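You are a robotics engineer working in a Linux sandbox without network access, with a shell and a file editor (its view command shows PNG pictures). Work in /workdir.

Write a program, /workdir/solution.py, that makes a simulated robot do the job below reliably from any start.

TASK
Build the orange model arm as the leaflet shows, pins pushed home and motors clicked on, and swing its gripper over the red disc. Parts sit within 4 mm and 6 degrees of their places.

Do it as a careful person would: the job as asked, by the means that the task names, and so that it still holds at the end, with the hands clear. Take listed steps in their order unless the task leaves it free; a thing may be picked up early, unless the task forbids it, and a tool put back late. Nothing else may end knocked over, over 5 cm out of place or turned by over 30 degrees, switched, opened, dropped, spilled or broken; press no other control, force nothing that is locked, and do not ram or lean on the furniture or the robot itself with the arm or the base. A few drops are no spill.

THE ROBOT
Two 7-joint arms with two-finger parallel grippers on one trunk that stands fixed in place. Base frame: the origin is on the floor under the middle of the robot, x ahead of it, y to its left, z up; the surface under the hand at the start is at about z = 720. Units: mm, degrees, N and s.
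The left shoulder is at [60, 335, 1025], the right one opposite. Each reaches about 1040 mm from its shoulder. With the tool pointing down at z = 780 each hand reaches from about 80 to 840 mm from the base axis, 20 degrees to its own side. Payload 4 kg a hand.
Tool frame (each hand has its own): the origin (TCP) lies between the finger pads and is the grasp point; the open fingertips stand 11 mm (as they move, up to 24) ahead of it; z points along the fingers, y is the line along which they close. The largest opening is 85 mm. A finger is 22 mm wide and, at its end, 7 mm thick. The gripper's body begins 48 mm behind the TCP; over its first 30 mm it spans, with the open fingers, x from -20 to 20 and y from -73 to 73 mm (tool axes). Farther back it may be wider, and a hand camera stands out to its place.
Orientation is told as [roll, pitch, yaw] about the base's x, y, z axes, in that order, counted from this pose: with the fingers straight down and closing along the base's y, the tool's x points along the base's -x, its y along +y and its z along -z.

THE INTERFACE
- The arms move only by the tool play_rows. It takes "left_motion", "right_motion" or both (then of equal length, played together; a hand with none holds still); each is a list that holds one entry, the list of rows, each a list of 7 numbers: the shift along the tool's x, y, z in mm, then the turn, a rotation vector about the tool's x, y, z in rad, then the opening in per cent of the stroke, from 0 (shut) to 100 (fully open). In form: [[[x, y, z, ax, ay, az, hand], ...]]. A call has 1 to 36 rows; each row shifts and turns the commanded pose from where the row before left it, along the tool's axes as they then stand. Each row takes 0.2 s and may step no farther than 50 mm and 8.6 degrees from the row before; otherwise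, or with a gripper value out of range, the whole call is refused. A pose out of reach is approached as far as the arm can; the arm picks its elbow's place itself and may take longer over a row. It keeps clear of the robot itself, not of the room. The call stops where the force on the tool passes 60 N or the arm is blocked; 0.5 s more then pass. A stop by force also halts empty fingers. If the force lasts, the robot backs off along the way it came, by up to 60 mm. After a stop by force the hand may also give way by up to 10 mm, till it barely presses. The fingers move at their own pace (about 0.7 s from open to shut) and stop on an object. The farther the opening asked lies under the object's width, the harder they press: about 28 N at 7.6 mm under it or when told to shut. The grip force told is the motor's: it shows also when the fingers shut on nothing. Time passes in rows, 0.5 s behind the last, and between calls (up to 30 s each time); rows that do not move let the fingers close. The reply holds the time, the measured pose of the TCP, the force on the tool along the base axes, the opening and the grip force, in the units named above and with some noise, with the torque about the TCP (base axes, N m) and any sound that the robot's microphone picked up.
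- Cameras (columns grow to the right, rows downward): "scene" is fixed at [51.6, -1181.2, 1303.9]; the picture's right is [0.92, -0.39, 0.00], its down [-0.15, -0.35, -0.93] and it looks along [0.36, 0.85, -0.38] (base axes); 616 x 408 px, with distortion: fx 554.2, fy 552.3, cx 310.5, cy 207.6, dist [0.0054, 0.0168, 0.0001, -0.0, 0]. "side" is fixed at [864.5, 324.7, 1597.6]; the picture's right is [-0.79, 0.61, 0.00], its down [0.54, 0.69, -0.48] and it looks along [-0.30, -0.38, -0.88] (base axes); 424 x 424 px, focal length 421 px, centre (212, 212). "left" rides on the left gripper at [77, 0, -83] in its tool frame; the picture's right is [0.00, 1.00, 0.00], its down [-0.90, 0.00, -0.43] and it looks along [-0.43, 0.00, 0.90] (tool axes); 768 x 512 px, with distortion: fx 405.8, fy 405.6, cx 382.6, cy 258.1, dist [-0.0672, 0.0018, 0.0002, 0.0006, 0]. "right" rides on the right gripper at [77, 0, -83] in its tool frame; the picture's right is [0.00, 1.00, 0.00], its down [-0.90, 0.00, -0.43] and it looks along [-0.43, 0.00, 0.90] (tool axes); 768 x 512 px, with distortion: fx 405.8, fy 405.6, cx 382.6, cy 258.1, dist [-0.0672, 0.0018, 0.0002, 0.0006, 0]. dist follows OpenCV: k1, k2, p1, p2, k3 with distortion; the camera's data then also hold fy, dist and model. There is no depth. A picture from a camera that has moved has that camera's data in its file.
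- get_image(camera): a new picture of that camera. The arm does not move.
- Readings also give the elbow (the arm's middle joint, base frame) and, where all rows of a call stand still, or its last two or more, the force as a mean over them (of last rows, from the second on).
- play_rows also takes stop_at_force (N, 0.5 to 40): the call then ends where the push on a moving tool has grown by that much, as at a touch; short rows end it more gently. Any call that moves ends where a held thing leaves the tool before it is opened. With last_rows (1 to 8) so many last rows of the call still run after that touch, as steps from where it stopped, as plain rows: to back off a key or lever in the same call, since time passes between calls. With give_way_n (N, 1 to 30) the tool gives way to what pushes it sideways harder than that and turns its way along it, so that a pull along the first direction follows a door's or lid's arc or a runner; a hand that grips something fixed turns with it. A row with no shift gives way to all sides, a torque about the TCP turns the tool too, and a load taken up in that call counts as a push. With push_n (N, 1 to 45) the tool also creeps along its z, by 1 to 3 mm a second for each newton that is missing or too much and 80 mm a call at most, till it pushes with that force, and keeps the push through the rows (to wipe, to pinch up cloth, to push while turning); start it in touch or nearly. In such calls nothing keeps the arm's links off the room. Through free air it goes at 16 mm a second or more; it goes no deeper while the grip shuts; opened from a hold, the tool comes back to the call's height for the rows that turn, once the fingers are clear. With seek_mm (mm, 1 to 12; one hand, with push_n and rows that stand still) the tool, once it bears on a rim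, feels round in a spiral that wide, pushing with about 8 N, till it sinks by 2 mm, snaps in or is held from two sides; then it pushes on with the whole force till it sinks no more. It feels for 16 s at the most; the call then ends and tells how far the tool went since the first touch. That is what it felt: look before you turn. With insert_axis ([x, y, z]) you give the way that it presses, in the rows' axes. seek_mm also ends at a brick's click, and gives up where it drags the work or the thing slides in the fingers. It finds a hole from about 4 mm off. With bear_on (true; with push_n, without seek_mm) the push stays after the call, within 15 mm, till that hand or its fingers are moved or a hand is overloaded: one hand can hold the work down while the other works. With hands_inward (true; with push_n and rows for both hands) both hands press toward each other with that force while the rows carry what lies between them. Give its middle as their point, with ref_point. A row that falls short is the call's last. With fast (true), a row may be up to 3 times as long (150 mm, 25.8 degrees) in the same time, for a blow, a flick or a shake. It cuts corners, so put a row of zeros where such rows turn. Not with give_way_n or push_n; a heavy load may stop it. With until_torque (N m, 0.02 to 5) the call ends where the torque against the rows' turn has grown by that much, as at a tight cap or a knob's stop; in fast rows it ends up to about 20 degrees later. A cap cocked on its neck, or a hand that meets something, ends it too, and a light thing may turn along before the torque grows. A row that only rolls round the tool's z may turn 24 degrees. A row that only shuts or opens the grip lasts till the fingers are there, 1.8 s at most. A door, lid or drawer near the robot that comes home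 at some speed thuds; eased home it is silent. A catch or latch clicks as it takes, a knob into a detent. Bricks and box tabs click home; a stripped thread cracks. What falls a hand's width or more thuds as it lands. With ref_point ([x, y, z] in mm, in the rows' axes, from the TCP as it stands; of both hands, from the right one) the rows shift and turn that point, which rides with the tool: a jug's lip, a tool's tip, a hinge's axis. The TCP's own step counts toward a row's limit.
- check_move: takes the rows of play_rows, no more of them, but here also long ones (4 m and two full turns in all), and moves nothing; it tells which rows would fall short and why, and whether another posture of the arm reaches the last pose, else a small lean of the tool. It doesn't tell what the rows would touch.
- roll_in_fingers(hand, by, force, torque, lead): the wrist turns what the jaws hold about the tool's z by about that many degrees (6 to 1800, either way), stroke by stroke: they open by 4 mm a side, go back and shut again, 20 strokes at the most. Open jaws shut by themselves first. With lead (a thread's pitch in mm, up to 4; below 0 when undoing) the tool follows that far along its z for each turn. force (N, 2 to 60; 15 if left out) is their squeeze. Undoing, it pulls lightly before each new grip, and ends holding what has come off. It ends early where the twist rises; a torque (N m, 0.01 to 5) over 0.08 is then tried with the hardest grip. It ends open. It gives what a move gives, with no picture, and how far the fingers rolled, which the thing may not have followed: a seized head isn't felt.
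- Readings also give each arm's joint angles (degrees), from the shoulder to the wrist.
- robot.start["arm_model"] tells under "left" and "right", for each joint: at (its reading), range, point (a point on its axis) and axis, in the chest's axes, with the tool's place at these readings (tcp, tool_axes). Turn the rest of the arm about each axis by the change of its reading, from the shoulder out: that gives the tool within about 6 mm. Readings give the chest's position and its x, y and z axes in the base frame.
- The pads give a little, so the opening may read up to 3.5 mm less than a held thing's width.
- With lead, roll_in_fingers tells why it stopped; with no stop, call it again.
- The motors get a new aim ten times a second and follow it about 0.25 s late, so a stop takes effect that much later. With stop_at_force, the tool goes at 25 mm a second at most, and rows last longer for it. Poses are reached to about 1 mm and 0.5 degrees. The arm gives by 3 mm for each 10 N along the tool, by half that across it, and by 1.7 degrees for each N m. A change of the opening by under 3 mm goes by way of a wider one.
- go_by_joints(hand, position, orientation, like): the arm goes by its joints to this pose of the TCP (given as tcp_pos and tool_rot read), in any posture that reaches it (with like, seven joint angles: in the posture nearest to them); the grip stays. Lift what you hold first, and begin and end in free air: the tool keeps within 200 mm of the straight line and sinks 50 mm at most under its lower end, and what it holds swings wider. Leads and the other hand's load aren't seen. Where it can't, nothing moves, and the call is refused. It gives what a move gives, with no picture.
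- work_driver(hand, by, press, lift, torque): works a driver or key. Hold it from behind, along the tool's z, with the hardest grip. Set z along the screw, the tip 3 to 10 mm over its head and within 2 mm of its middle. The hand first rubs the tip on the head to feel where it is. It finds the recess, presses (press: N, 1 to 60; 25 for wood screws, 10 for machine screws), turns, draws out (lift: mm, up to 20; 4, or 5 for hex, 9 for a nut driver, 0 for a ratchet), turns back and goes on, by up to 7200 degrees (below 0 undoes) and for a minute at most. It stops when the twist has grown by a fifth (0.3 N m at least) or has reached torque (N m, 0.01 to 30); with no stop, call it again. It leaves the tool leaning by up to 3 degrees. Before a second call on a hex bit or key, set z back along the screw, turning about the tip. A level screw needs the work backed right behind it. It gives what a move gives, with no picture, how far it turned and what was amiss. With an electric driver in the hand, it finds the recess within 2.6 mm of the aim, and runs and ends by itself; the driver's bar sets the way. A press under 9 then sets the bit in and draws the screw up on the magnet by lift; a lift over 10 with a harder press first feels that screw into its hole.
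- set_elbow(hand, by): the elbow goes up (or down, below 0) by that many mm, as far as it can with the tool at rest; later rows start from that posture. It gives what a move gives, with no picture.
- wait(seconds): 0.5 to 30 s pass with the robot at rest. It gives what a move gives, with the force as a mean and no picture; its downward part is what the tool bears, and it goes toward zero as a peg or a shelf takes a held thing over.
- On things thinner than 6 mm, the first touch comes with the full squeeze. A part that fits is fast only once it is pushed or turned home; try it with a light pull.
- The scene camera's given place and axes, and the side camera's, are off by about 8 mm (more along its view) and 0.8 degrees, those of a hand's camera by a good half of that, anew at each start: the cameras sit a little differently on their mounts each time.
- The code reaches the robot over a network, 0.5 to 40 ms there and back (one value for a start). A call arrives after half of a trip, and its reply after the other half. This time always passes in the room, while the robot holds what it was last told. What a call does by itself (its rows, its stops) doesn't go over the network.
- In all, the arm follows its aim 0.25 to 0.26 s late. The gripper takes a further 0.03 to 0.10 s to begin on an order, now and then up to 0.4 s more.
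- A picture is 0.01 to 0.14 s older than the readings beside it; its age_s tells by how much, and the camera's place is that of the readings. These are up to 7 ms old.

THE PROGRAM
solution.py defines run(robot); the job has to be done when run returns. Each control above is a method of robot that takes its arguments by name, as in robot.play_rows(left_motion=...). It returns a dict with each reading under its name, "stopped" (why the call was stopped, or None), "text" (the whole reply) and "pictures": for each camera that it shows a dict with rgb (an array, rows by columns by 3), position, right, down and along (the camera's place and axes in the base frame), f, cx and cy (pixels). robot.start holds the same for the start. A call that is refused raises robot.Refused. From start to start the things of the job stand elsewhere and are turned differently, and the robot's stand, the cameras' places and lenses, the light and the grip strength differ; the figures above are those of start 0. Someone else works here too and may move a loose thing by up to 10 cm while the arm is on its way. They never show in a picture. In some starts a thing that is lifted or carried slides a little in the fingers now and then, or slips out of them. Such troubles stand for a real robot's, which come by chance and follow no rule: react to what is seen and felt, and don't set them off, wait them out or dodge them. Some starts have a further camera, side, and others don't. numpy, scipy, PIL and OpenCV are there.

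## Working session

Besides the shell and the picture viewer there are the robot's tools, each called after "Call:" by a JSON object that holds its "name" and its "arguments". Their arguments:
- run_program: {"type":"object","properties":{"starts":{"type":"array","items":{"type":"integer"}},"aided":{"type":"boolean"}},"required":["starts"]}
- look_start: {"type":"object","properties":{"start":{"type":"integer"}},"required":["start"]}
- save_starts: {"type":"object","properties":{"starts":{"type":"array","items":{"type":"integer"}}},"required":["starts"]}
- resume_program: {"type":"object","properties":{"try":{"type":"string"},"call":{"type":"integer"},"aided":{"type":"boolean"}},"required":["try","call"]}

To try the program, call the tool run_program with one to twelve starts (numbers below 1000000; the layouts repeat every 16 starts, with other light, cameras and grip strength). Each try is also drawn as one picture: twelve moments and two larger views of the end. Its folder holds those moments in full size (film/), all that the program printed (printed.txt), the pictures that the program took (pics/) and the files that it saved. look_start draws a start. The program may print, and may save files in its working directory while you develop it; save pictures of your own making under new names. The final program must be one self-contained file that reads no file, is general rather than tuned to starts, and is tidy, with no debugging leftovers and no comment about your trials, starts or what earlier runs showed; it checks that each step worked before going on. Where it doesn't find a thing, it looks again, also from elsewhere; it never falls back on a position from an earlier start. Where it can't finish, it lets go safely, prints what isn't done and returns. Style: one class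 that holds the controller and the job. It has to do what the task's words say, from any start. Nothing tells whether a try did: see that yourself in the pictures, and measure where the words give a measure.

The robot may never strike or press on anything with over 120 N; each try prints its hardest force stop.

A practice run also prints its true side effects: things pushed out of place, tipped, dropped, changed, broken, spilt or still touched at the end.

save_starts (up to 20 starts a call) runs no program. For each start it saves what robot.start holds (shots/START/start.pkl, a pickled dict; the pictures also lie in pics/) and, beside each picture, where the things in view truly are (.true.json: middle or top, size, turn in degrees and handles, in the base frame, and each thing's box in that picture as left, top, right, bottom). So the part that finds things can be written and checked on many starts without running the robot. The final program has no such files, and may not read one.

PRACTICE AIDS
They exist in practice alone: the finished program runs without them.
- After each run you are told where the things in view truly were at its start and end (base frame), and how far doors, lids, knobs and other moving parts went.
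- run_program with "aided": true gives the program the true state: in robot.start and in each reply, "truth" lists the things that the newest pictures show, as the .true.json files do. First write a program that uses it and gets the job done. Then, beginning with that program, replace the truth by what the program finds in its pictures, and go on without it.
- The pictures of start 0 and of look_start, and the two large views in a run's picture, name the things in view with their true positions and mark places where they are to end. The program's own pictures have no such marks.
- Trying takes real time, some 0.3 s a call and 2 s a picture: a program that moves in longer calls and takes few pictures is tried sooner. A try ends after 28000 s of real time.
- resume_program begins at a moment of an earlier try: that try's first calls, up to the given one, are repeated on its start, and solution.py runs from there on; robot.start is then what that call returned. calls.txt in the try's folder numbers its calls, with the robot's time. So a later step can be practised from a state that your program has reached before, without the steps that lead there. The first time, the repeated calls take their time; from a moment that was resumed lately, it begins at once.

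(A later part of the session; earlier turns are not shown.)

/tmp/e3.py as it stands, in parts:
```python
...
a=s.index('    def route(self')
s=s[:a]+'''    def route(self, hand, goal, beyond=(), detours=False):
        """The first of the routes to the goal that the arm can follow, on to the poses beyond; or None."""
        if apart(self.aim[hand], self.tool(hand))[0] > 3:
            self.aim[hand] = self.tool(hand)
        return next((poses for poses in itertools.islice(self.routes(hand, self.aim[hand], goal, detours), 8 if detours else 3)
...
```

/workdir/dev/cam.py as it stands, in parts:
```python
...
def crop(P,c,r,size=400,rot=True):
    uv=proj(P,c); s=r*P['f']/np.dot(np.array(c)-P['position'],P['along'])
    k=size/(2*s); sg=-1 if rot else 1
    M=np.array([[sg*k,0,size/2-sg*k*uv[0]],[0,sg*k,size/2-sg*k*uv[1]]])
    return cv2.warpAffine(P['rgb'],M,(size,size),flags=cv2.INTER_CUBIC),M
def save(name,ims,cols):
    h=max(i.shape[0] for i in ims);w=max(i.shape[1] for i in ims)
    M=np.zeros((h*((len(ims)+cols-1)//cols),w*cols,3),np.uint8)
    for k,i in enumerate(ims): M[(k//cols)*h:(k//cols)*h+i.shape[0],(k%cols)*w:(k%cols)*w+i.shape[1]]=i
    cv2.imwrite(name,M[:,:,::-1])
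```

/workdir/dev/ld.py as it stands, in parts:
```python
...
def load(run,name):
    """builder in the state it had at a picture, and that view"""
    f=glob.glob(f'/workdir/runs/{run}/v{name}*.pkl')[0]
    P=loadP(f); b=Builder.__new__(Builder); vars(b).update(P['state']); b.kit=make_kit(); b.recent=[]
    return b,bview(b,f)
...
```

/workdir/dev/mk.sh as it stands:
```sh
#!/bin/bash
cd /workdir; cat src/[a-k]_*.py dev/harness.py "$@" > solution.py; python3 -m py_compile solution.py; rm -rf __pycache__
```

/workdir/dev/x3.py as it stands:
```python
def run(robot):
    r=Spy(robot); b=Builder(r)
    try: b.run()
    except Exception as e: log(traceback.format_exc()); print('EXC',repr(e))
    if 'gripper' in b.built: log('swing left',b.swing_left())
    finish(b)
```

Call:
{"name": "run_program", "arguments": {"starts": [96,97,98,99,100,101,102,103,104,105,106,107]}}

```text
start 96: the program ran to its end; ended at 859 s after 559 calls; force stops 0; side effects: none; picture: runs/029_start96/film.png
truly, at the start (base frame, mm): disc post middle [402.0, -77.0, 754.0], turned -27.0 degrees; disc cradle middle [429.0, -250.0, 730.0], turned 20.0 degrees; model disc middle [586.0, -274.0, 729.0], turned -32.0 degrees; arm pedestal middle [382.0, 0.0, 743.0], turned -17.0 degrees; arm turret middle [437.0, 196.0, 748.0], turned -50.0 degrees; lower arm middle [829.0, 142.0, 734.0], turned 159.0 degrees; joint pin middle [666.0, 215.0, 740.0], turned -90.0 degrees; forearm middle [690.0, -289.0, 742.0], turned -104.0 degrees; joint pin middle [665.0, 145.0, 739.0], turned -90.0 degrees; model gripper middle [711.0, -94.0, 760.0], turned 111.0 degrees; cable conduit middle [475.0, -407.0, 743.0], turned -37.0 degrees; model motor middle [451.0, 17.0, 735.0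], turned 142.0 degrees; model motor middle [507.0, -258.0, 735.0], turned -147.0 degrees; green plug middle [550.0, -518.0, 728.0], turned -90.0 degrees; green lead middle [443.0, -555.0, 723.0]
truly, at the end (base frame, mm): disc post middle [576.0, -135.0, 764.0], turned 81.0 degrees; disc cradle middle [576.0, -135.0, 800.0], turned -82.0 degrees; model disc middle [576.0, -136.0, 813.0], turned -143.0 degrees; arm pedestal middle [576.0, 10.0, 753.0], turned 14.0 degrees; arm turret middle [577.0, 18.0, 782.0], turned -90.0 degrees; lower arm middle [576.0, 12.0, 847.0], turned -90.0 degrees; joint pin middle [568.0, 5.0, 797.0], turned -96.0 degrees; forearm middle [576.0, -38.0, 907.0], turned -90.0 degrees; joint pin middle [568.0, 19.0, 897.0], turned -90.0 degrees; model gripper middle [576.0, -136.0, 889.0], turned -90.0 degrees; cable conduit middle [576.0, -59.0, 934.0], turned -90.0 degrees; model motor middle [577.0, 42.0, 793.0], turned -164.0 degrees; model motor middle [577.0, 19.0, 936.0], turned -120.0 degrees; green lead middle [443.0, -555.0, 723.0]; green plug middle [550.0, -518.0, 728.0], turned -90.0 degrees; green plug middle [550.0, -592.0, 728.0], turned -90.0 degrees
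The cradle slipped out of the fingers.
The arm is built, and its gripper hangs over the disc.

start 97: the program ran to its end; ended at 810 s after 534 calls; force stops 0; side effects: none; picture: runs/029_start97/film.png
truly, at the start (base frame, mm): disc post middle [701.0, -406.0, 754.0], turned 8.0 degrees; disc cradle middle [620.0, -450.0, 730.0], turned 62.0 degrees; model disc middle [741.0, -309.0, 729.0], turned -52.0 degrees; arm pedestal middle [488.0, -1.0, 743.0], turned 36.0 degrees; arm turret middle [799.0, -30.0, 748.0], turned 16.0 degrees; lower arm middle [862.0, 136.0, 734.0], turned 21.0 degrees; joint pin middle [766.0, 165.0, 740.0], turned -90.0 degrees; forearm middle [828.0, -333.0, 742.0], turned -93.0 degrees; joint pin middle [765.0, 95.0, 739.0], turned -90.0 degrees; model gripper middle [742.0, 222.0, 760.0], turned -154.0 degrees; cable conduit middle [527.0, -182.0, 743.0], turned -161.0 degrees; model motor middle [529.0, 130.0, 735.0], turned -153.0 degrees; model motor middle [606.0, 109.0, 735.0], turned -100.0 degrees
truly, at the end (base frame, mm): disc post middle [676.0, -185.0, 764.0], turned 95.0 degrees; disc cradle middle [676.0, -185.0, 800.0], turned 106.0 degrees; model disc middle [677.0, -186.0, 813.0], turned -26.0 degrees; arm pedestal middle [676.0, -40.0, 753.0], turned 114.0 degrees; arm turret middle [676.0, -32.0, 782.0], turned -90.0 degrees; lower arm middle [676.0, -37.0, 847.0], turned -89.0 degrees; joint pin middle [667.0, -45.0, 796.0], turned 90.0 degrees; forearm middle [676.0, -88.0, 907.0], turned -90.0 degrees; joint pin middle [667.0, -31.0, 897.0], turned -90.0 degrees; model gripper middle [677.0, -186.0, 889.0], turned 90.0 degrees; cable conduit middle [676.0, -109.0, 934.0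], turned -90.0 degrees; model motor middle [676.0, -8.0, 793.0], turned -148.0 degrees; model motor middle [676.0, -31.0, 936.0], turned -98.0 degrees; green lead middle [543.0, -605.0, 723.0]; green plug middle [650.0, -568.0, 728.0], turned -90.0 degrees; planet gear middle [656.0, 610.0, 736.0], turned -90.0 degrees
The arm is built, and its gripper hangs over the disc.

start 98: the program ran to its end; ended at 899 s after 629 calls; force stops 0; side effects: none; picture: runs/029_start98/film.png
truly, at the start (base frame, mm): disc post middle [469.0, -101.0, 754.0], turned 162.0 degrees; disc cradle middle [389.0, -407.0, 730.0], turned 103.0 degrees; model disc middle [501.0, -508.0, 729.0], turned -94.0 degrees; arm pedestal middle [469.0, 30.0, 743.0], turned 79.0 degrees; arm turret middle [469.0, 150.0, 748.0], turned -31.0 degrees; lower arm middle [624.0, 188.0, 734.0], turned 70.0 degrees; joint pin middle [666.0, 115.0, 740.0], turned -90.0 degrees; forearm middle [692.0, -451.0, 742.0], turned 6.0 degrees; joint pin middle [665.0, 45.0, 739.0], turned -90.0 degrees; model gripper middle [383.0, 122.0, 760.0], turned -4.0 degrees; cable conduit middle [409.0, -149.0, 743.0], turned 179.0 degrees; model motor middle [424.0, -40.0, 735.0], turned 94.0 degrees; model motor middle [603.0, 128.0, 735.0], turned 15.0 degrees; model arm leaflet middle [864.0, -155.0, 853.0], turned -79.0 degrees
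truly, at the end (base frame, mm): disc post middle [576.0, -235.0, 764.0], turned 133.0 degrees; disc cradle middle [576.0, -235.0, 800.0], turned 35.0 degrees; model disc middle [577.0, -235.0, 813.0], turned 151.0 degrees; arm pedestal middle [576.0, -90.0, 753.0], turned -142.0 degrees; arm turret middle [577.0, -81.0, 782.0], turned -90.0 degrees; lower arm middle [576.0, -87.0, 847.0], turned 91.0 degrees; joint pin middle [568.0, -94.0, 797.0], turned -72.0 degrees; forearm middle [577.0, -137.0, 907.0], turned -90.0 degrees; joint pin middle [568.0, -80.0, 897.0], turned -89.0 degrees; model gripper middle [578.0, -235.0, 889.0], turned -90.0 degrees; cable conduit middle [577.0, -159.0, 934.0], turned 90.0 degrees; model motor middle [577.0, -58.0, 793.0], turned -89.0 degrees; model motor middle [576.0, -80.0, 936.0], turned 131.0 degrees; planet gear middle [556.0, 560.0, 736.0], turned -90.0 degrees; green lead middle [443.0, -655.0, 723.0]; green plug middle [550.0, -618.0, 728.0], turned -90.0 degrees
The arm is built, and its gripper hangs over the disc.

start 99: the program ran to its end; ended at 869 s after 554 calls; force stops 0; side effects: none; picture: runs/029_start99/film.png
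truly, at the start (base frame, mm): disc post middle [584.0, -266.0, 754.0], turned -67.0 degrees; disc cradle middle [567.0, -177.0, 730.0], turned -33.0 degrees; model disc middle [471.0, -104.0, 729.0], turned -122.0 degrees; arm pedestal middle [392.0, 156.0, 743.0], turned 0.0 degrees; arm turret middle [415.0, 352.0, 748.0], turned -6.0 degrees; lower arm middle [470.0, 75.0, 734.0], turned -177.0 degrees; joint pin middle [666.0, 315.0, 740.0], turned -90.0 degrees; forearm middle [683.0, 59.0, 742.0], turned 98.0 degrees; joint pin middle [665.0, 245.0, 739.0], turned -90.0 degrees; model gripper middle [500.0, 165.0, 760.0], turned -60.0 degrees; cable conduit middle [595.0, -338.0, 743.0], turned -35.0 degrees; model motor middle [481.0, 241.0, 735.0], turned 46.0 degrees; model motor middle [478.0, -181.0, 735.0], turned -168.0 degrees; green plug middle [550.0, -418.0, 728.0], turned -90.0 degrees; green lead middle [443.0, -455.0, 723.0]; model arm leaflet middle [848.0, 6.0, 853.0], turned -88.0 degrees
truly, at the end (base frame, mm): disc post middle [576.0, -35.0, 764.0], turned 180.0 degrees; disc cradle middle [575.0, -35.0, 800.0], turned -127.0 degrees; model disc middle [576.0, -34.0, 813.0], turned -129.0 degrees; arm pedestal middle [576.0, 110.0, 753.0], turned -107.0 degrees; arm turret middle [577.0, 118.0, 782.0], turned -90.0 degrees; lower arm middle [576.0, 112.0, 847.0], turned -90.0 degrees; joint pin middle [568.0, 105.0, 797.0], turned -93.0 degrees; forearm middle [576.0, 62.0, 907.0], turned -90.0 degrees; joint pin middle [568.0, 119.0, 897.0], turned -90.0 degrees; model gripper middle [576.0, -36.0, 889.0], turned 90.0 degrees; cable conduit middle [576.0, 41.0, 934.0], turned 90.0 degrees; model motor middle [577.0, 141.0, 793.0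], turned 6.0 degrees; model motor middle [577.0, 119.0, 936.0], turned -138.0 degrees; green lead middle [443.0, -455.0, 723.0]; yellow lead middle [443.0, -590.0, 723.0]; green plug middle [550.0, -492.0, 728.0], turned -90.0 degrees
The arm is built, and its gripper hangs over the disc.

start 100: the program ran to its end; ended at 586 s after 368 calls; force stops 0; side effects: none; picture: runs/029_start100/film.png
truly, at the start (base frame, mm): disc post middle [707.0, -39.0, 754.0], turned -15.0 degrees; disc cradle middle [463.0, -346.0, 730.0], turned -86.0 degrees; model disc middle [425.0, -214.0, 729.0], turned 166.0 degrees; arm pedestal middle [389.0, 211.0, 743.0], turned -95.0 degrees; arm turret middle [488.0, 151.0, 748.0], turned -12.0 degrees; lower arm middle [490.0, -34.0, 734.0], turned 3.0 degrees; joint pin middle [666.0, 215.0, 740.0], turned -90.0 degrees; forearm middle [692.0, -195.0, 742.0], turned -117.0 degrees; joint pin middle [665.0, 145.0, 739.0], turned -90.0 degrees; model gripper middle [712.0, 52.0, 760.0], turned -11.0 degrees; cable conduit middle [403.0, -62.0, 743.0], turned 49.0 degrees; model motor middle [427.0, 27.0, 735.0], turned 79.0 degrees; model motor middle [556.0, -231.0, 735.0], turned -30.0 degrees; model arm leaflet middle [901.0, -20.0, 853.0], turned -90.0 degrees; green plug middle [550.0, -518.0, 728.0], turned -90.0 degrees
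truly, at the end (base frame, mm): disc post middle [576.0, -134.0, 764.0], turned -84.0 degrees; disc cradle middle [576.0, -134.0, 800.0], turned 10.0 degrees; model disc middle [576.0, -134.0, 813.0], turned 30.0 degrees; arm pedestal middle [576.0, 10.0, 753.0], turned -172.0 degrees; arm turret middle [580.0, 18.0, 782.0], turned -109.0 degrees; lower arm middle [578.0, 13.0, 848.0], turned 71.0 degrees; joint pin middle [567.0, 10.0, 797.0], turned -108.0 degrees; forearm middle [562.0, -35.0, 908.0], turned -108.0 degrees; joint pin middle [665.0, 145.0, 739.0], turned -90.0 degrees; model gripper middle [712.0, 52.0, 760.0], turned -11.0 degrees; cable conduit middle [403.0, -62.0, 743.0], turned 49.0 degrees; model motor middle [587.0, 40.0, 793.0], turned 64.0 degrees; model motor middle [557.0, -232.0, 735.0], turned -30.0 degrees; green lead middle [443.0, -555.0, 723.0]; green plug middle [550.0, -518.0, 728.0], turned -90.0 degrees; green plug middle [550.0, -592.0, 728.0], turned -90.0 degrees
Stopped: there is no room to lay down the blue motor.
Not done: the blue motor; the elbow pin; the conduit; the gripper; the swing over the disc.

start 101: the program ran to its end; ended at 765 s after 504 calls; force stops 0; side effects: none; picture: runs/029_start101/film.png
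truly, at the start (base frame, mm): disc post middle [513.0, -90.0, 754.0], turned 50.0 degrees; disc cradle middle [756.0, -153.0, 730.0], turned 8.0 degrees; model disc middle [488.0, -312.0, 729.0], turned 111.0 degrees; arm pedestal middle [516.0, 114.0, 743.0], turned 54.0 degrees; arm turret middle [495.0, -8.0, 748.0], turned 11.0 degrees; lower arm middle [774.0, -9.0, 734.0], turned -142.0 degrees; joint pin middle [716.0, 215.0, 740.0], turned -90.0 degrees; forearm middle [679.0, -335.0, 742.0], turned 76.0 degrees; joint pin middle [715.0, 145.0, 739.0], turned -90.0 degrees; model gripper middle [492.0, 190.0, 760.0], turned -21.0 degrees; cable conduit middle [597.0, -280.0, 743.0], turned 79.0 degrees; model motor middle [510.0, 299.0, 735.0], turned 20.0 degrees; model motor middle [490.0, -244.0, 735.0], turned 163.0 degrees
truly, at the end (base frame, mm): disc post middle [626.0, -134.0, 764.0], turned -71.0 degrees; disc cradle middle [626.0, -134.0, 800.0], turned 32.0 degrees; model disc middle [627.0, -135.0, 813.0], turned 88.0 degrees; arm pedestal middle [626.0, 10.0, 753.0], turned -88.0 degrees; arm turret middle [627.0, 19.0, 782.0], turned -90.0 degrees; lower arm middle [626.0, 13.0, 847.0], turned 90.0 degrees; joint pin middle [618.0, 5.0, 796.0], turned -91.0 degrees; forearm middle [626.0, -37.0, 907.0], turned -90.0 degrees; joint pin middle [618.0, 20.0, 897.0], turned -90.0 degrees; model gripper middle [626.0, -135.0, 889.0], turned -90.0 degrees; cable conduit middle [626.0, -59.0, 934.0], turned 90.0 degrees; model motor middle [627.0, 42.0, 793.0], turned 75.0 degrees; model motor middle [627.0, 20.0, 936.0], turned -68.0 degrees; green lead middle [493.0, -555.0, 723.0]; green plug middle [600.0, -518.0, 728.0], turned -90.0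 degrees; green plug middle [600.0, -592.0, 728.0], turned -90.0 degrees
The arm is built, and its gripper hangs over the disc.

start 102: the program ran to its end; ended at 1032 s after 635 calls; force stops 0; side effects: none; picture: runs/029_start102/film.png
truly, at the start (base frame, mm): disc post middle [428.0, -20.0, 754.0], turned -83.0 degrees; disc cradle middle [452.0, -190.0, 730.0], turned -41.0 degrees; model disc middle [531.0, -346.0, 729.0], turned -24.0 degrees; arm pedestal middle [756.0, 61.0, 743.0], turned -60.0 degrees; arm turret middle [497.0, 230.0, 748.0], turned 98.0 degrees; lower arm middle [497.0, 47.0, 734.0], turned -109.0 degrees; joint pin middle [716.0, 265.0, 740.0], turned -90.0 degrees; forearm middle [749.0, -187.0, 742.0], turned -79.0 degrees; joint pin middle [715.0, 195.0, 739.0], turned -90.0 degrees; model gripper middle [558.0, 333.0, 760.0], turned 33.0 degrees; cable conduit middle [650.0, -356.0, 743.0], turned 62.0 degrees; model motor middle [454.0, 17.0, 735.0], turned -2.0 degrees; model motor middle [453.0, -87.0, 735.0], turned -78.0 degrees
truly, at the end (base frame, mm): disc post middle [626.0, -85.0, 764.0], turned -53.0 degrees; disc cradle middle [626.0, -85.0, 800.0], turned 172.0 degrees; model disc middle [627.0, -86.0, 813.0], turned 0.0 degrees; arm pedestal middle [626.0, 60.0, 753.0], turned -102.0 degrees; arm turret middle [627.0, 68.0, 782.0], turned -90.0 degrees; lower arm middle [626.0, 62.0, 847.0], turned 90.0 degrees; joint pin middle [617.0, 56.0, 796.0], turned -93.0 degrees; forearm middle [626.0, 12.0, 907.0], turned -91.0 degrees; joint pin middle [618.0, 69.0, 897.0], turned -90.0 degrees; model gripper middle [626.0, -86.0, 889.0], turned 89.0 degrees; cable conduit middle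 [626.0, -9.0, 934.0], turned 89.0 degrees; model motor middle [627.0, 92.0, 793.0], turned 23.0 degrees; model motor middle [627.0, 69.0, 936.0], turned 134.0 degrees; green lead middle [493.0, -505.0, 723.0]; yellow lead middle [493.0, -640.0, 723.0]; green plug middle [600.0, -542.0, 728.0], turned -90.0 degrees
The pedestal slipped out of the fingers.
The disc slipped out of the fingers.
The arm is built, and its gripper hangs over the disc.

start 103: the program ran to its end; ended at 845 s after 539 calls; force stops 0; side effects: none; picture: runs/029_start103/film.png
truly, at the start (base frame, mm): disc post middle [636.0, -260.0, 754.0], turned -152.0 degrees; disc cradle middle [603.0, -377.0, 730.0], turned 47.0 degrees; model disc middle [501.0, -333.0, 729.0], turned 95.0 degrees; arm pedestal middle [416.0, 77.0, 743.0], turned 103.0 degrees; arm turret middle [456.0, 291.0, 748.0], turned -177.0 degrees; lower arm middle [765.0, 213.0, 734.0], turned 44.0 degrees; joint pin middle [666.0, 215.0, 740.0], turned -90.0 degrees; forearm middle [724.0, -231.0, 742.0], turned -104.0 degrees; joint pin middle [665.0, 145.0, 739.0], turned -90.0 degrees; model gripper middle [552.0, 306.0, 760.0], turned 151.0 degrees; cable conduit middle [414.0, -81.0, 743.0], turned 1.0 degrees; model motor middle [729.0, 31.0, 735.0], turned -92.0 degrees; model motor middle [685.0, 38.0, 735.0], turned 1.0 degrees
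truly, at the end (base frame, mm): disc post middle [576.0, -135.0, 764.0], turned -32.0 degrees; disc cradle middle [576.0, -135.0, 800.0], turned -82.0 degrees; model disc middle [576.0, -136.0, 813.0], turned 178.0 degrees; arm pedestal middle [576.0, 10.0, 753.0], turned 151.0 degrees; arm turret middle [577.0, 18.0, 782.0], turned -90.0 degrees; lower arm middle [576.0, 12.0, 847.0], turned -90.0 degrees; joint pin middle [568.0, 6.0, 797.0], turned -90.0 degrees; forearm middle [577.0, -38.0, 907.0], turned -90.0 degrees; joint pin middle [568.0, 20.0, 897.0], turned -89.0 degrees; model gripper middle [577.0, -136.0, 889.0], turned 90.0 degrees; cable conduit middle [577.0, -59.0, 934.0], turned 90.0 degrees; model motor middle [577.0, 42.0, 793.0], turned -138.0 degrees; model motor middle [577.0, 19.0, 936.0], turned 108.0 degrees; green lead middle [443.0, -555.0, 723.0]; green plug middle [550.0, -518.0, 728.0], turned -90.0 degrees; green plug middle [550.0, -592.0, 728.0], turned -90.0 degrees
The lower arm slipped out of the fingers.
The arm is built, and its gripper hangs over the disc.

start 104: the program ran to its end; ended at 814 s after 541 calls; force stops 0; side effects: none; picture: runs/029_start104/film.png
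truly, at the start (base frame, mm): disc post middle [415.0, -146.0, 754.0], turned -152.0 degrees; disc cradle middle [391.0, -331.0, 730.0], turned 61.0 degrees; model disc middle [415.0, -455.0, 729.0], turned 101.0 degrees; arm pedestal middle [451.0, 126.0, 743.0], turned -88.0 degrees; arm turret middle [406.0, 224.0, 748.0], turned 96.0 degrees; lower arm middle [389.0, -1.0, 734.0], turned 85.0 degrees; joint pin middle [666.0, 165.0, 740.0], turned -90.0 degrees; forearm middle [671.0, -302.0, 742.0], turned -90.0 degrees; joint pin middle [665.0, 95.0, 739.0], turned -90.0 degrees; model gripper middle [542.0, -272.0, 760.0], turned -91.0 degrees; cable conduit middle [738.0, -257.0, 743.0], turned 124.0 degrees; model motor middle [378.0, -77.0, 735.0], turned -178.0 degrees; model motor middle [695.0, -147.0, 735.0], turned 41.0 degrees; model arm leaflet middle [896.0, -3.0, 853.0], turned -92.0 degrees; green plug middle [550.0, -568.0, 728.0], turned -90.0 degrees
truly, at the end (base frame, mm): disc post middle [576.0, -185.0, 764.0], turned -140.0 degrees; disc cradle middle [576.0, -186.0, 800.0], turned -174.0 degrees; model disc middle [576.0, -185.0, 813.0], turned -151.0 degrees; arm pedestal middle [576.0, -40.0, 753.0], turned 94.0 degrees; arm turret middle [577.0, -32.0, 782.0], turned -90.0 degrees; lower arm middle [576.0, -37.0, 847.0], turned -90.0 degrees; joint pin middle [568.0, -45.0, 797.0], turned -89.0 degrees; forearm middle [576.0, -87.0, 907.0], turned -90.0 degrees; joint pin middle [567.0, -30.0, 897.0], turned -91.0 degrees; model gripper middle [577.0, -186.0, 889.0], turned -90.0 degrees; cable conduit middle [576.0, -109.0, 934.0], turned -90.0 degrees; model motor middle [577.0, -8.0, 793.0], turned -119.0 degrees; model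 motor middle [576.0, -30.0, 936.0], turned -103.0 degrees; green lead middle [443.0, -605.0, 723.0]; green plug middle [550.0, -568.0, 728.0], turned -90.0 degrees; planet gear middle [556.0, 610.0, 736.0], turned -90.0 degrees
The cradle slipped out of the fingers.
The arm is built, and its gripper hangs over the disc.

start 105: the program ran to its end; ended at 830 s after 531 calls; force stops 0; side effects: none; picture: runs/029_start105/film.png
truly, at the start (base frame, mm): disc post middle [668.0, -336.0, 754.0], turned -128.0 degrees; disc cradle middle [766.0, -380.0, 730.0], turned 58.0 degrees; model disc middle [494.0, -297.0, 729.0], turned -123.0 degrees; arm pedestal middle [455.0, 205.0, 743.0], turned 32.0 degrees; arm turret middle [395.0, 307.0, 748.0], turned 8.0 degrees; lower arm middle [692.0, 41.0, 735.0], turned 76.0 degrees; joint pin middle [666.0, 215.0, 740.0], turned -90.0 degrees; forearm middle [683.0, -132.0, 742.0], turned -109.0 degrees; joint pin middle [665.0, 145.0, 739.0], turned -90.0 degrees; model gripper middle [688.0, 280.0, 760.0], turned 76.0 degrees; cable conduit middle [422.0, -213.0, 743.0], turned 175.0 degrees; model motor middle [474.0, -50.0, 735.0], turned -150.0 degrees; model motor middle [465.0, 84.0, 735.0], turned -121.0 degrees
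truly, at the end (base frame, mm): disc post middle [576.0, -134.0, 764.0], turned 74.0 degrees; disc cradle middle [576.0, -134.0, 800.0], turned 151.0 degrees; model disc middle [579.0, -138.0, 818.0], turned 147.0 degrees; arm pedestal middle [576.0, 10.0, 753.0], turned 54.0 degrees; arm turret middle [576.0, 18.0, 782.0], turned -89.0 degrees; lower arm middle [576.0, 13.0, 847.0], turned -89.0 degrees; joint pin middle [568.0, 5.0, 797.0], turned -89.0 degrees; forearm middle [578.0, -38.0, 907.0], turned -89.0 degrees; joint pin middle [567.0, 20.0, 897.0], turned -88.0 degrees; model gripper middle [580.0, -135.0, 889.0], turned 91.0 degrees; cable conduit middle [578.0, -59.0, 934.0], turned 91.0 degrees; model motor middle [576.0, 42.0, 793.0], turned 38.0 degrees; model motor middle [576.0, 19.0, 936.0], turned 96.0 degrees; green lead middle [443.0, -555.0, 723.0]; green plug middle [550.0, -518.0, 728.0], turned -90.0 degrees; green plug middle [550.0, -592.0, 728.0], turned -90.0 degrees
The pedestal slipped out of the fingers.
The pedestal slipped out of the fingers.
The arm is built, and its gripper hangs over the disc.

start 106: the program ran to its end; ended at 711 s after 472 calls; force stops 0; side effects: none; picture: runs/029_start106/film.png
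truly, at the start (base frame, mm): disc post middle [692.0, -42.0, 754.0], turned -68.0 degrees; disc cradle middle [504.0, -540.0, 730.0], turned -30.0 degrees; model disc middle [502.0, -433.0, 729.0], turned 33.0 degrees; arm pedestal middle [433.0, 106.0, 743.0], turned 86.0 degrees; arm turret middle [714.0, 188.0, 748.0], turned -167.0 degrees; lower arm middle [398.0, -29.0, 734.0], turned -36.0 degrees; joint pin middle [666.0, 115.0, 740.0], turned -90.0 degrees; forearm middle [681.0, -325.0, 742.0], turned 70.0 degrees; joint pin middle [665.0, 45.0, 739.0], turned -90.0 degrees; model gripper middle [737.0, -111.0, 760.0], turned -165.0 degrees; cable conduit middle [411.0, -206.0, 743.0], turned 128.0 degrees; model motor middle [494.0, -194.0, 735.0], turned 84.0 degrees; model motor middle [397.0, -442.0, 735.0], turned 137.0 degrees
truly, at the end (base frame, mm): disc post middle [576.0, -234.0, 764.0], turned -122.0 degrees; disc cradle middle [576.0, -235.0, 800.0], turned 2.0 degrees; model disc middle [576.0, -234.0, 813.0], turned -39.0 degrees; arm pedestal middle [576.0, -90.0, 753.0], turned -63.0 degrees; arm turret middle [576.0, -82.0, 782.0], turned -90.0 degrees; lower arm middle [576.0, -88.0, 847.0], turned 90.0 degrees; joint pin middle [568.0, -95.0, 797.0], turned -90.0 degrees; forearm middle [576.0, -138.0, 907.0], turned -90.0 degrees; joint pin middle [567.0, -80.0, 897.0], turned -91.0 degrees; model gripper middle [576.0, -236.0, 889.0], turned -90.0 degrees; cable conduit middle [576.0, -160.0, 934.0], turned -90.0 degrees; model motor middle [576.0, -58.0, 793.0], turned -114.0 degrees; model motor middle [576.0, -81.0, 936.0], turned 165.0 degrees; planet gear middle [556.0, 560.0, 736.0], turned -90.0 degrees; sun gear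 middle [556.0, 650.0, 753.0], turned -90.0 degrees; green plug middle [550.0, -618.0, 728.0], turned -90.0 degrees
The arm is built, and its gripper hangs over the disc.

start 107: the program ran to its end; ended at 781 s after 545 calls; force stops 0; side effects: none; picture: runs/029_start107/film.png
truly, at the start (base frame, mm): disc post middle [487.0, -400.0, 754.0], turned -11.0 degrees; disc cradle middle [549.0, -309.0, 730.0], turned -165.0 degrees; model disc middle [669.0, -291.0, 729.0], turned 116.0 degrees; arm pedestal middle [726.0, 282.0, 743.0], turned 9.0 degrees; arm turret middle [523.0, 299.0, 748.0], turned 32.0 degrees; lower arm middle [526.0, 19.0, 734.0], turned 13.0 degrees; joint pin middle [716.0, 215.0, 740.0], turned -90.0 degrees; forearm middle [785.0, -273.0, 742.0], turned -79.0 degrees; joint pin middle [715.0, 145.0, 739.0], turned -90.0 degrees; model gripper middle [455.0, 54.0, 760.0], turned -47.0 degrees; cable conduit middle [527.0, 166.0, 743.0], turned 57.0 degrees; model motor middle [437.0, 228.0, 735.0], turned -150.0 degrees; model motor middle [512.0, -208.0, 735.0], turned 101.0 degrees; green plug middle [600.0, -518.0, 728.0], turned -90.0 degrees; green lead middle [493.0, -555.0, 723.0]
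truly, at the end (base frame, mm): disc post middle [627.0, -135.0, 764.0], turned -97.0 degrees; disc cradle middle [627.0, -135.0, 800.0], turned 26.0 degrees; model disc middle [627.0, -135.0, 813.0], turned -44.0 degrees; arm pedestal middle [626.0, 10.0, 753.0], turned -145.0 degrees; arm turret middle [626.0, 18.0, 782.0], turned -89.0 degrees; lower arm middle [626.0, 13.0, 847.0], turned 91.0 degrees; joint pin middle [618.0, 5.0, 797.0], turned -90.0 degrees; forearm middle [627.0, -37.0, 907.0], turned -90.0 degrees; joint pin middle [617.0, 19.0, 897.0], turned -89.0 degrees; model gripper middle [628.0, -135.0, 889.0], turned -90.0 degrees; cable conduit middle [627.0, -59.0, 934.0], turned 91.0 degrees; model motor middle [626.0, 42.0, 793.0], turned 124.0 degrees; model motor middle [626.0, 20.0, 936.0], turned 58.0 degrees; green lead middle [493.0, -555.0, 723.0]; green plug middle [600.0, -518.0, 728.0], turned -90.0 degrees; green plug middle [600.0, -592.0, 728.0], turned -90.0 degrees
The arm is built, and its gripper hangs over the disc.
```

View /workdir/runs/029_start105/film.png

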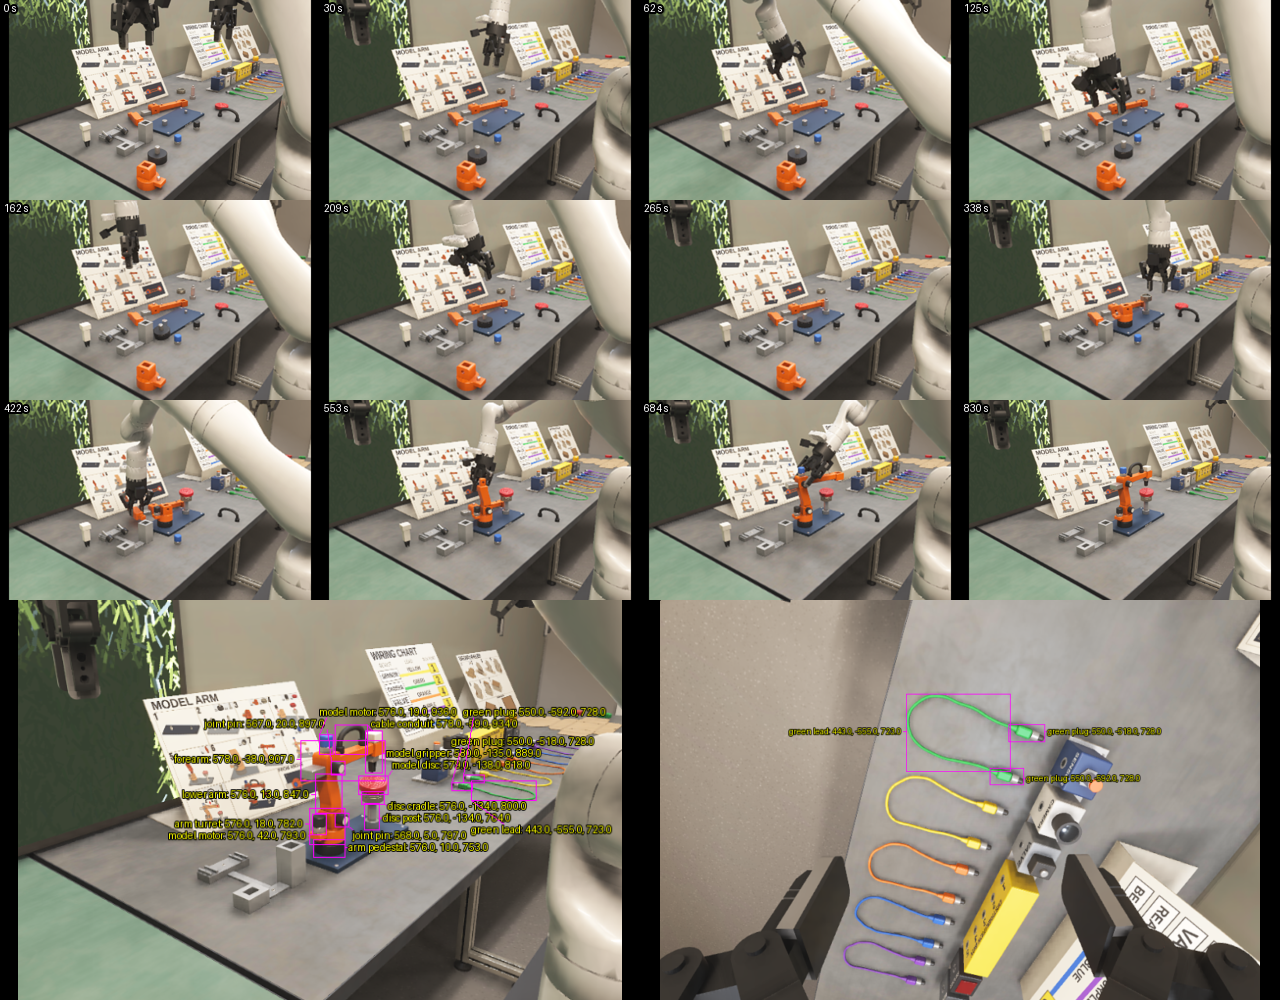

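```bash
cd /workdir; ls runs/029_start100 runs/029_start100/pics | head -30; ls runs/029_start100/pics | wc -l; tail -70 runs/029_start100/calls.txt | cut -c1-220
```

```text
runs/029_start100:
calls.txt
film
film.png
pics
printed.txt
solution.py

runs/029_start100/pics:
000_left.json
000_left.png
000_right.json
000_right.png
000_scene.json
000_scene.png
000_side.json
000_side.png
007_right.json
007_right.png
011_right.json
011_right.png
015_right.json
015_right.png
018_right.json
018_right.png
022_right.json
022_right.png
025_right.json
025_right.png
033_left.json
126
299 475.7 s play_rows
300 477.6 s play_rows
301 477.7 s get_image
302 479.4 s play_rows
303 480.6 s play_rows
304 481.7 s play_rows
305 481.8 s get_image
306 486.3 s play_rows
307 486.6 s check_move
308 490.5 s play_rows
309 490.6 s get_image
310 493.4 s play_rows
311 494.6 s play_rows
312 495.4 s play_rows
313 496.1 s play_rows
314 496.9 s play_rows
315 498.6 s play_rows
316 499.8 s play_rows
317 501.6 s play_rows
318 502.8 s play_rows
319 503.9 s play_rows
320 505.1 s play_rows
321 505.1 s get_image
322 507.1 s play_rows
323 507.4 s check_move
324 515.0 s play_rows
325 515.0 s get_image
326 517.6 s play_rows
327 518.9 s play_rows
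328 519.7 s play_rows
329 520.4 s play_rows
330 521.2 s play_rows
331 522.5 s play_rows
332 523.7 s play_rows
333 523.7 s get_image
334 524.7 s check_move
335 528.8 s play_rows
336 528.9 s get_image
337 529.3 s check_move
338 533.1 s play_rows
339 533.1 s get_image
340 533.3 s check_move
341 537.1 s play_rows
342 537.1 s check_move
343 538.9 s play_rows
344 539.7 s play_rows
345 540.5 s play_rows
346 542.6 s play_rows
347 544.2 s play_rows
348 545.3 s play_rows
349 546.5 s play_rows
350 546.5 s get_image
351 553.9 s play_rows
352 554.0 s check_move
353 560.0 s play_rows
354 560.0 s get_image
355 562.7 s play_rows
356 563.9 s play_rows
357 564.7 s play_rows
358 565.4 s play_rows
359 566.8 s play_rows
360 567.9 s play_rows
361 568.0 s get_image
362 578.9 s play_rows
363 580.0 s play_rows
364 581.2 s play_rows
365 582.3 s play_rows
366 582.4 s check_move
367 585.7 s play_rows
368 585.7 s check_move
```

```bash
cd /workdir; ls runs/029_start105/pics/*.png | xargs -n1 basename | tr '\n' ' '; cat runs/029_start105/pics/$(ls runs/029_start105/pics | grep json | tail -1); cat dev/multi.py; cat dev/base.py
python3 - <<'E'
from PIL import Image, ImageDraw
import glob
fs=sorted(glob.glob('/workdir/runs/029_start100/pics/*.png'))[-9:]
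W=Image.new('RGB',(3*512,3*341))
for k,f in enumerate(fs):
    im=Image.open(f).convert('RGB').resize((512,341)); ImageDraw.Draw(im).text((4,4),f.split('/')[-1],fill=(255,255,0)); W.paste(im,(k%3*512,k//3*341))
W.save('/workdir/v/a.png')
E
```

```text
000_left.png 000_right.png 000_scene.png 000_side.png 007_right.png 011_right.png 014_right.png 018_right.png 022_right.png 025_right.png 033_left.png 038_left.png 042_left.png 045_left.png 048_left.png 053_left.png 061_left.png 070_left.png 074_left.png 080_left.png 087_left.png 095_left.png 099_left.png 104_left.png 113_left.png 117_left.png 125_left.png 130_left.png 136_right.png 141_right.png 146_right.png 154_right.png 158_right.png 166_right.png 174_left.png 180_left.png 184_left.png 194_left.png 202_right.png 210_right.png 214_right.png 223_right.png 229_right.png 237_right.png 240_right.png 252_right.png 256_right.png 265_right.png 268_right.png 276_right.png 284_left.png 291_left.png 296_left.png 299_right.png 315_right.png 319_left.png 333_right.png 338_right.png 346_right.png 349_right.png 356_right.png 360_right.png 365_right.png 375_right.png 380_right.png 387_right.png 390_right.png 393_left.png 405_right.png 412_left.png 420_left.png 424_left.png 433_left.png 437_left.png 445_left.png 448_left.png 454_left.png 458_left.png 462_left.png 469_right.png 482_right.png 486_right.png 494_right.png 497_right.png 508_right.png 515_left.png 523_left.png 526_left.png 530_right.png 545_left.png 552_right.png 562_right.png 566_right.png 570_right.png 573_right.png {"position": [705.7, -285.9, 993.5], "right": [-0.6227, -0.6508, -0.4344], "down": [-0.6492, 0.1197, 0.7512], "along": [-0.4369, 0.7497, -0.4971], "f": 405.8, "cx": 382.6, "cy": 258.1, "fy": 405.6, "dist": [-0.0672, 0.0018, 0.0002, 0.0006, 0], "model": "radial",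 "age_s": 0.105}# multi.py run:target:radius:view ...  (tiles from several runs)
exec(open('dev/base.py').read())
K=make_kit(); ims=[]
for arg in sys.argv[1:]:
    run,target,r,n=arg.split(':'); over=n.endswith('+'); n=n.rstrip('+')
    P=loadP(glob.glob(f'runs/{run}/v{n}*.pkl')[0]); st=P['state']; h=P['cam']
    v=make_view(P); v.rgb=v.image.clip(0,255).astype(np.uint8); tool=from_angles(P['last'][h+'_tcp_pos'],P['last'][h+'_tool_rot']); v.camera=tool@st['mounts'][h]
    poses={**st['places'],**{l.name:from_angles(P['last'][g+'_tcp_pos'],P['last'][g+'_tool_rot'])@inverse(l.pose) for g,l in st['held'].items()}}
    c=apply(tool,(0,0,20)) if target=='tool' else apply(poses[target],K[target].form.middle) if target in poses else np.array(eval(target),float)
    im=dots(v,[(K[m].form,T) for m,T in poses.items() if m not in FIXTURES] if over else [],c,float(r),380)
    cv2.putText(im,run[4:]+' '+n,(4,16),0,0.55,(255,255,0),1); ims.append(im)
cols=min(len(ims),4)
while len(ims)%cols: ims.append(0*ims[0])
cv2.imwrite('v/a.png',np.vstack([np.hstack(ims[i:i+cols]) for i in range(0,len(ims),cols)])[...,::-1])
import os; os.environ['OMP_NUM_THREADS']=os.environ['OPENBLAS_NUM_THREADS']='1'
import glob,pickle,time,json,sys
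_src=''.join(open(f).read() for f in sorted(glob.glob('/workdir/src/[a-k]_*.py'))); open('/tmp/all.py','w').write(_src); exec(compile(_src,'/tmp/all.py','exec'))
sys.path.insert(0,'/workdir/dev'); import cam
np.set_printoptions(suppress=True,linewidth=170,precision=2)
def dots(v,forms,c=None,r=None,size=500):
    if c is None: M=np.array([[-1,0,767.],[0,-1,511]]); sz=(768,512)
    else:
        uv=pixels(v,apply(inverse(v.camera),c)); s=r*v.focal[0]/apply(inverse(v.camera),c)[2]; k=size/(2*s)
        M=np.array([[-k,0,size/2+k*uv[0]],[0,-k,size/2+k*uv[1]]]); sz=(size,size)
    im=cv2.warpAffine(v.rgb,M,sz,flags=cv2.INTER_CUBIC)
    for f,T in forms:
        l=trace(v,f,T,spacing=2.5 if c is not None else 4)
        for p,rim in zip(l.uv@M[:,:2].T+M[:,2],l.rim): cv2.circle(im,tuple(int(round(x*8)) for x in p),7,(0,255,0) if rim else (0,255,255),-1,cv2.LINE_AA,3)
    return im
def pview(P,mount=None):
    v=make_view(P); v.hand=P['cam']; v.rgb=P['rgb']; v.last=P['last']
    v.tool=from_angles(P['last'][v.hand+'_tcp_pos'],P['last'][v.hand+'_tool_rot']); v.opening=P['last'][v.hand+'_grip_width']
    if mount: v.camera=v.told@mount[v.hand]
    return v
_mk=make_kit; _K=[]
def make_kit():
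    if not _K: _K.append(_mk())
    return _K[0]
class Fake:
    """kinematic stand-in"""
    class Refused(Exception): pass
    def __init__(s,start):
        s.start=start; s.L={k:v for k,v in start.items() if k!='pictures'}; s.n=0; s.rows=0
    def play_rows(s,**kw):
        s.L=dict(s.L); s.n+=1
        for h in SIDE:
            if h+'_motion' in kw:
                T=from_angles(s.L[h+'_tcp_pos'],s.L[h+'_tool_rot'])
                assert len(kw[h+'_motion'][0])<=36
                for r in kw[h+'_motion'][0]:
                    assert np.linalg.norm(r[:3])<=50 and np.degrees(np.linalg.norm(r[3:6]))<=8.6,r
                    T=T@from_step(np.array(r)); s.rows+=1
                s.L[h+'_tcp_pos']=T[:3,3].tolist(); s.L[h+'_tool_rot']=to_angles(T).tolist(); s.L[h+'_grip_width']=r[6]*.85
        return s.L
    def check_move(s,**kw): return {}
    def get_image(s,camera):
        P=dict(s.start['pictures'][camera]); C=from_angles(s.L[camera+'_tcp_pos'],s.L[camera+'_tool_rot'])@CAMERA
        P.update(position=C[:3,3],right=C[:3,0],down=C[:3,1],along=C[:3,2]); return {'pictures':{camera:P}}
def shot(k): return pickle.load(open(f'/workdir/shots/{k}/start.pkl','rb'))
def loadP(f):
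    P=pickle.load(open(f,'rb'))
    if P['rgb'].ndim!=3: P['rgb']=cv2.imdecode(P['rgb'],1)
    return P
def bview(b,f):
    P=loadP(f); b.reading=P['last']; v=b.view_of(P['cam'],P); v.rgb=v.image.clip(0,255).astype(np.uint8); v.name=os.path.basename(f)[:-4]; v.state=P['state']; return v
def truth(k):
    out=[]
    for f in glob.glob(f'/workdir/shots/{k%16}/pics/*.true.json'):
        for t in json.load(open(f))['things']:
            if not any(o['name']==t['name'] and o['centre']==t['centre'] for o in out): out.append(t)
    return out
NAMES={'disc post':'post','disc cradle':'cradle','model disc':'disc','arm pedestal':'pedestal','arm turret':'turret','lower arm':'lower arm','forearm':'forearm','model gripper':'gripper','cable conduit':'conduit'}
def make_kit():
    import hashlib
    h=hashlib.md5(b''.join(open(f,'rb').read() for f in sorted(glob.glob('/workdir/src/[ade]_*.py')))).hexdigest()
    f=f'/tmp/kit_{h}.pkl'
    if not _K:
        if not os.path.exists(f): pickle.dump(_mk(),open(f,'wb'))
        _K.append(pickle.load(open(f,'rb')))
    return _K[0]
```

View /workdir/v/a.png

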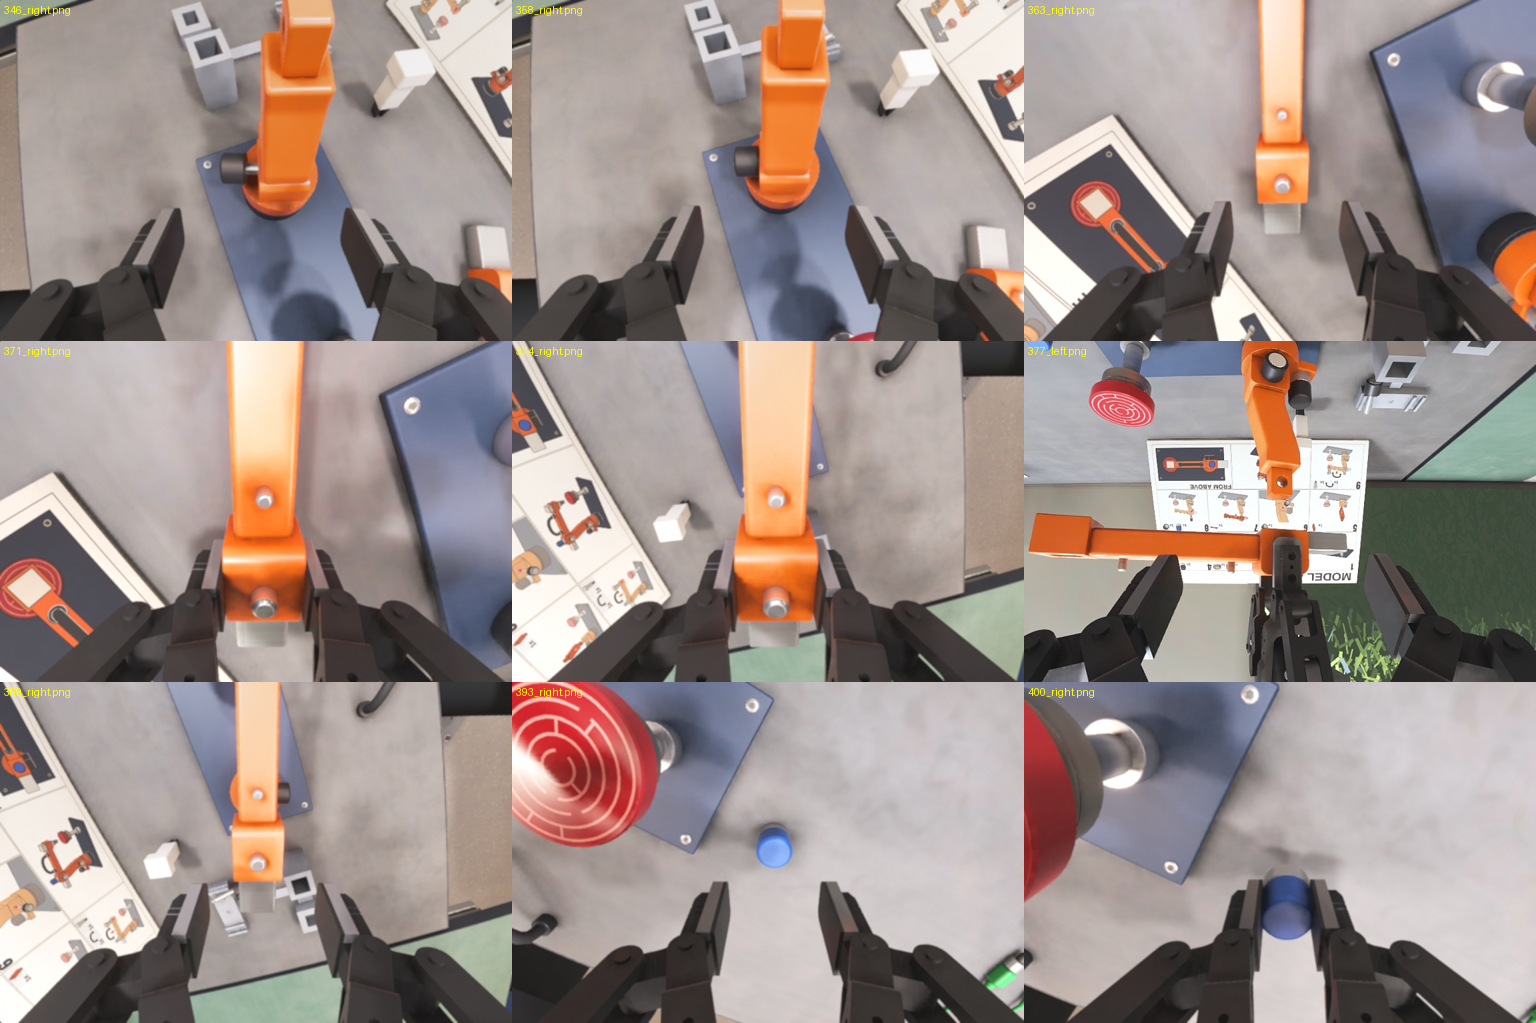

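```bash
cd /workdir; python3 - <<'E'
from PIL import Image, ImageDraw
import glob,json,numpy as np
ns=['256_right','265_right','268_right','276_right','299_right','523_left','562_right','566_right','570_right','573_right']
W=Image.new('RGB',(5*300,2*300))
for k,n in enumerate(ns):
    f=f'/workdir/runs/029_start105/pics/{n}'; J=json.load(open(f+'.json')); im=Image.open(f+'.png').convert('RGB')
    d=np.array([576,-134,812.])-J['position']; c=np.array([d@J['right'],d@J['down'],d@J['along']]); u=J['cx']+J['f']*c[0]/c[2]; v=J['cy']+J['f']*c[1]/c[2]; r=55*J['f']/abs(c[2])
    im=im.crop((u-r,v-r,u+r,v+r)).resize((300,300),Image.BICUBIC).rotate(180)
    ImageDraw.Draw(im).text((4,4),n,fill=(255,255,0)); W.paste(im,(k%5*300,k//5*300))
W.save('/workdir/v/a.png')
E
bash dev/mk.sh dev/x3.py
```

```text
Traceback (most recent call last):
  File "<stdin>", line 8, in <module>
PIL.Image.DecompressionBombError: Image size (257827249 pixels) exceeds limit of 178956970 pixels, could be decompression bomb DOS attack.
```

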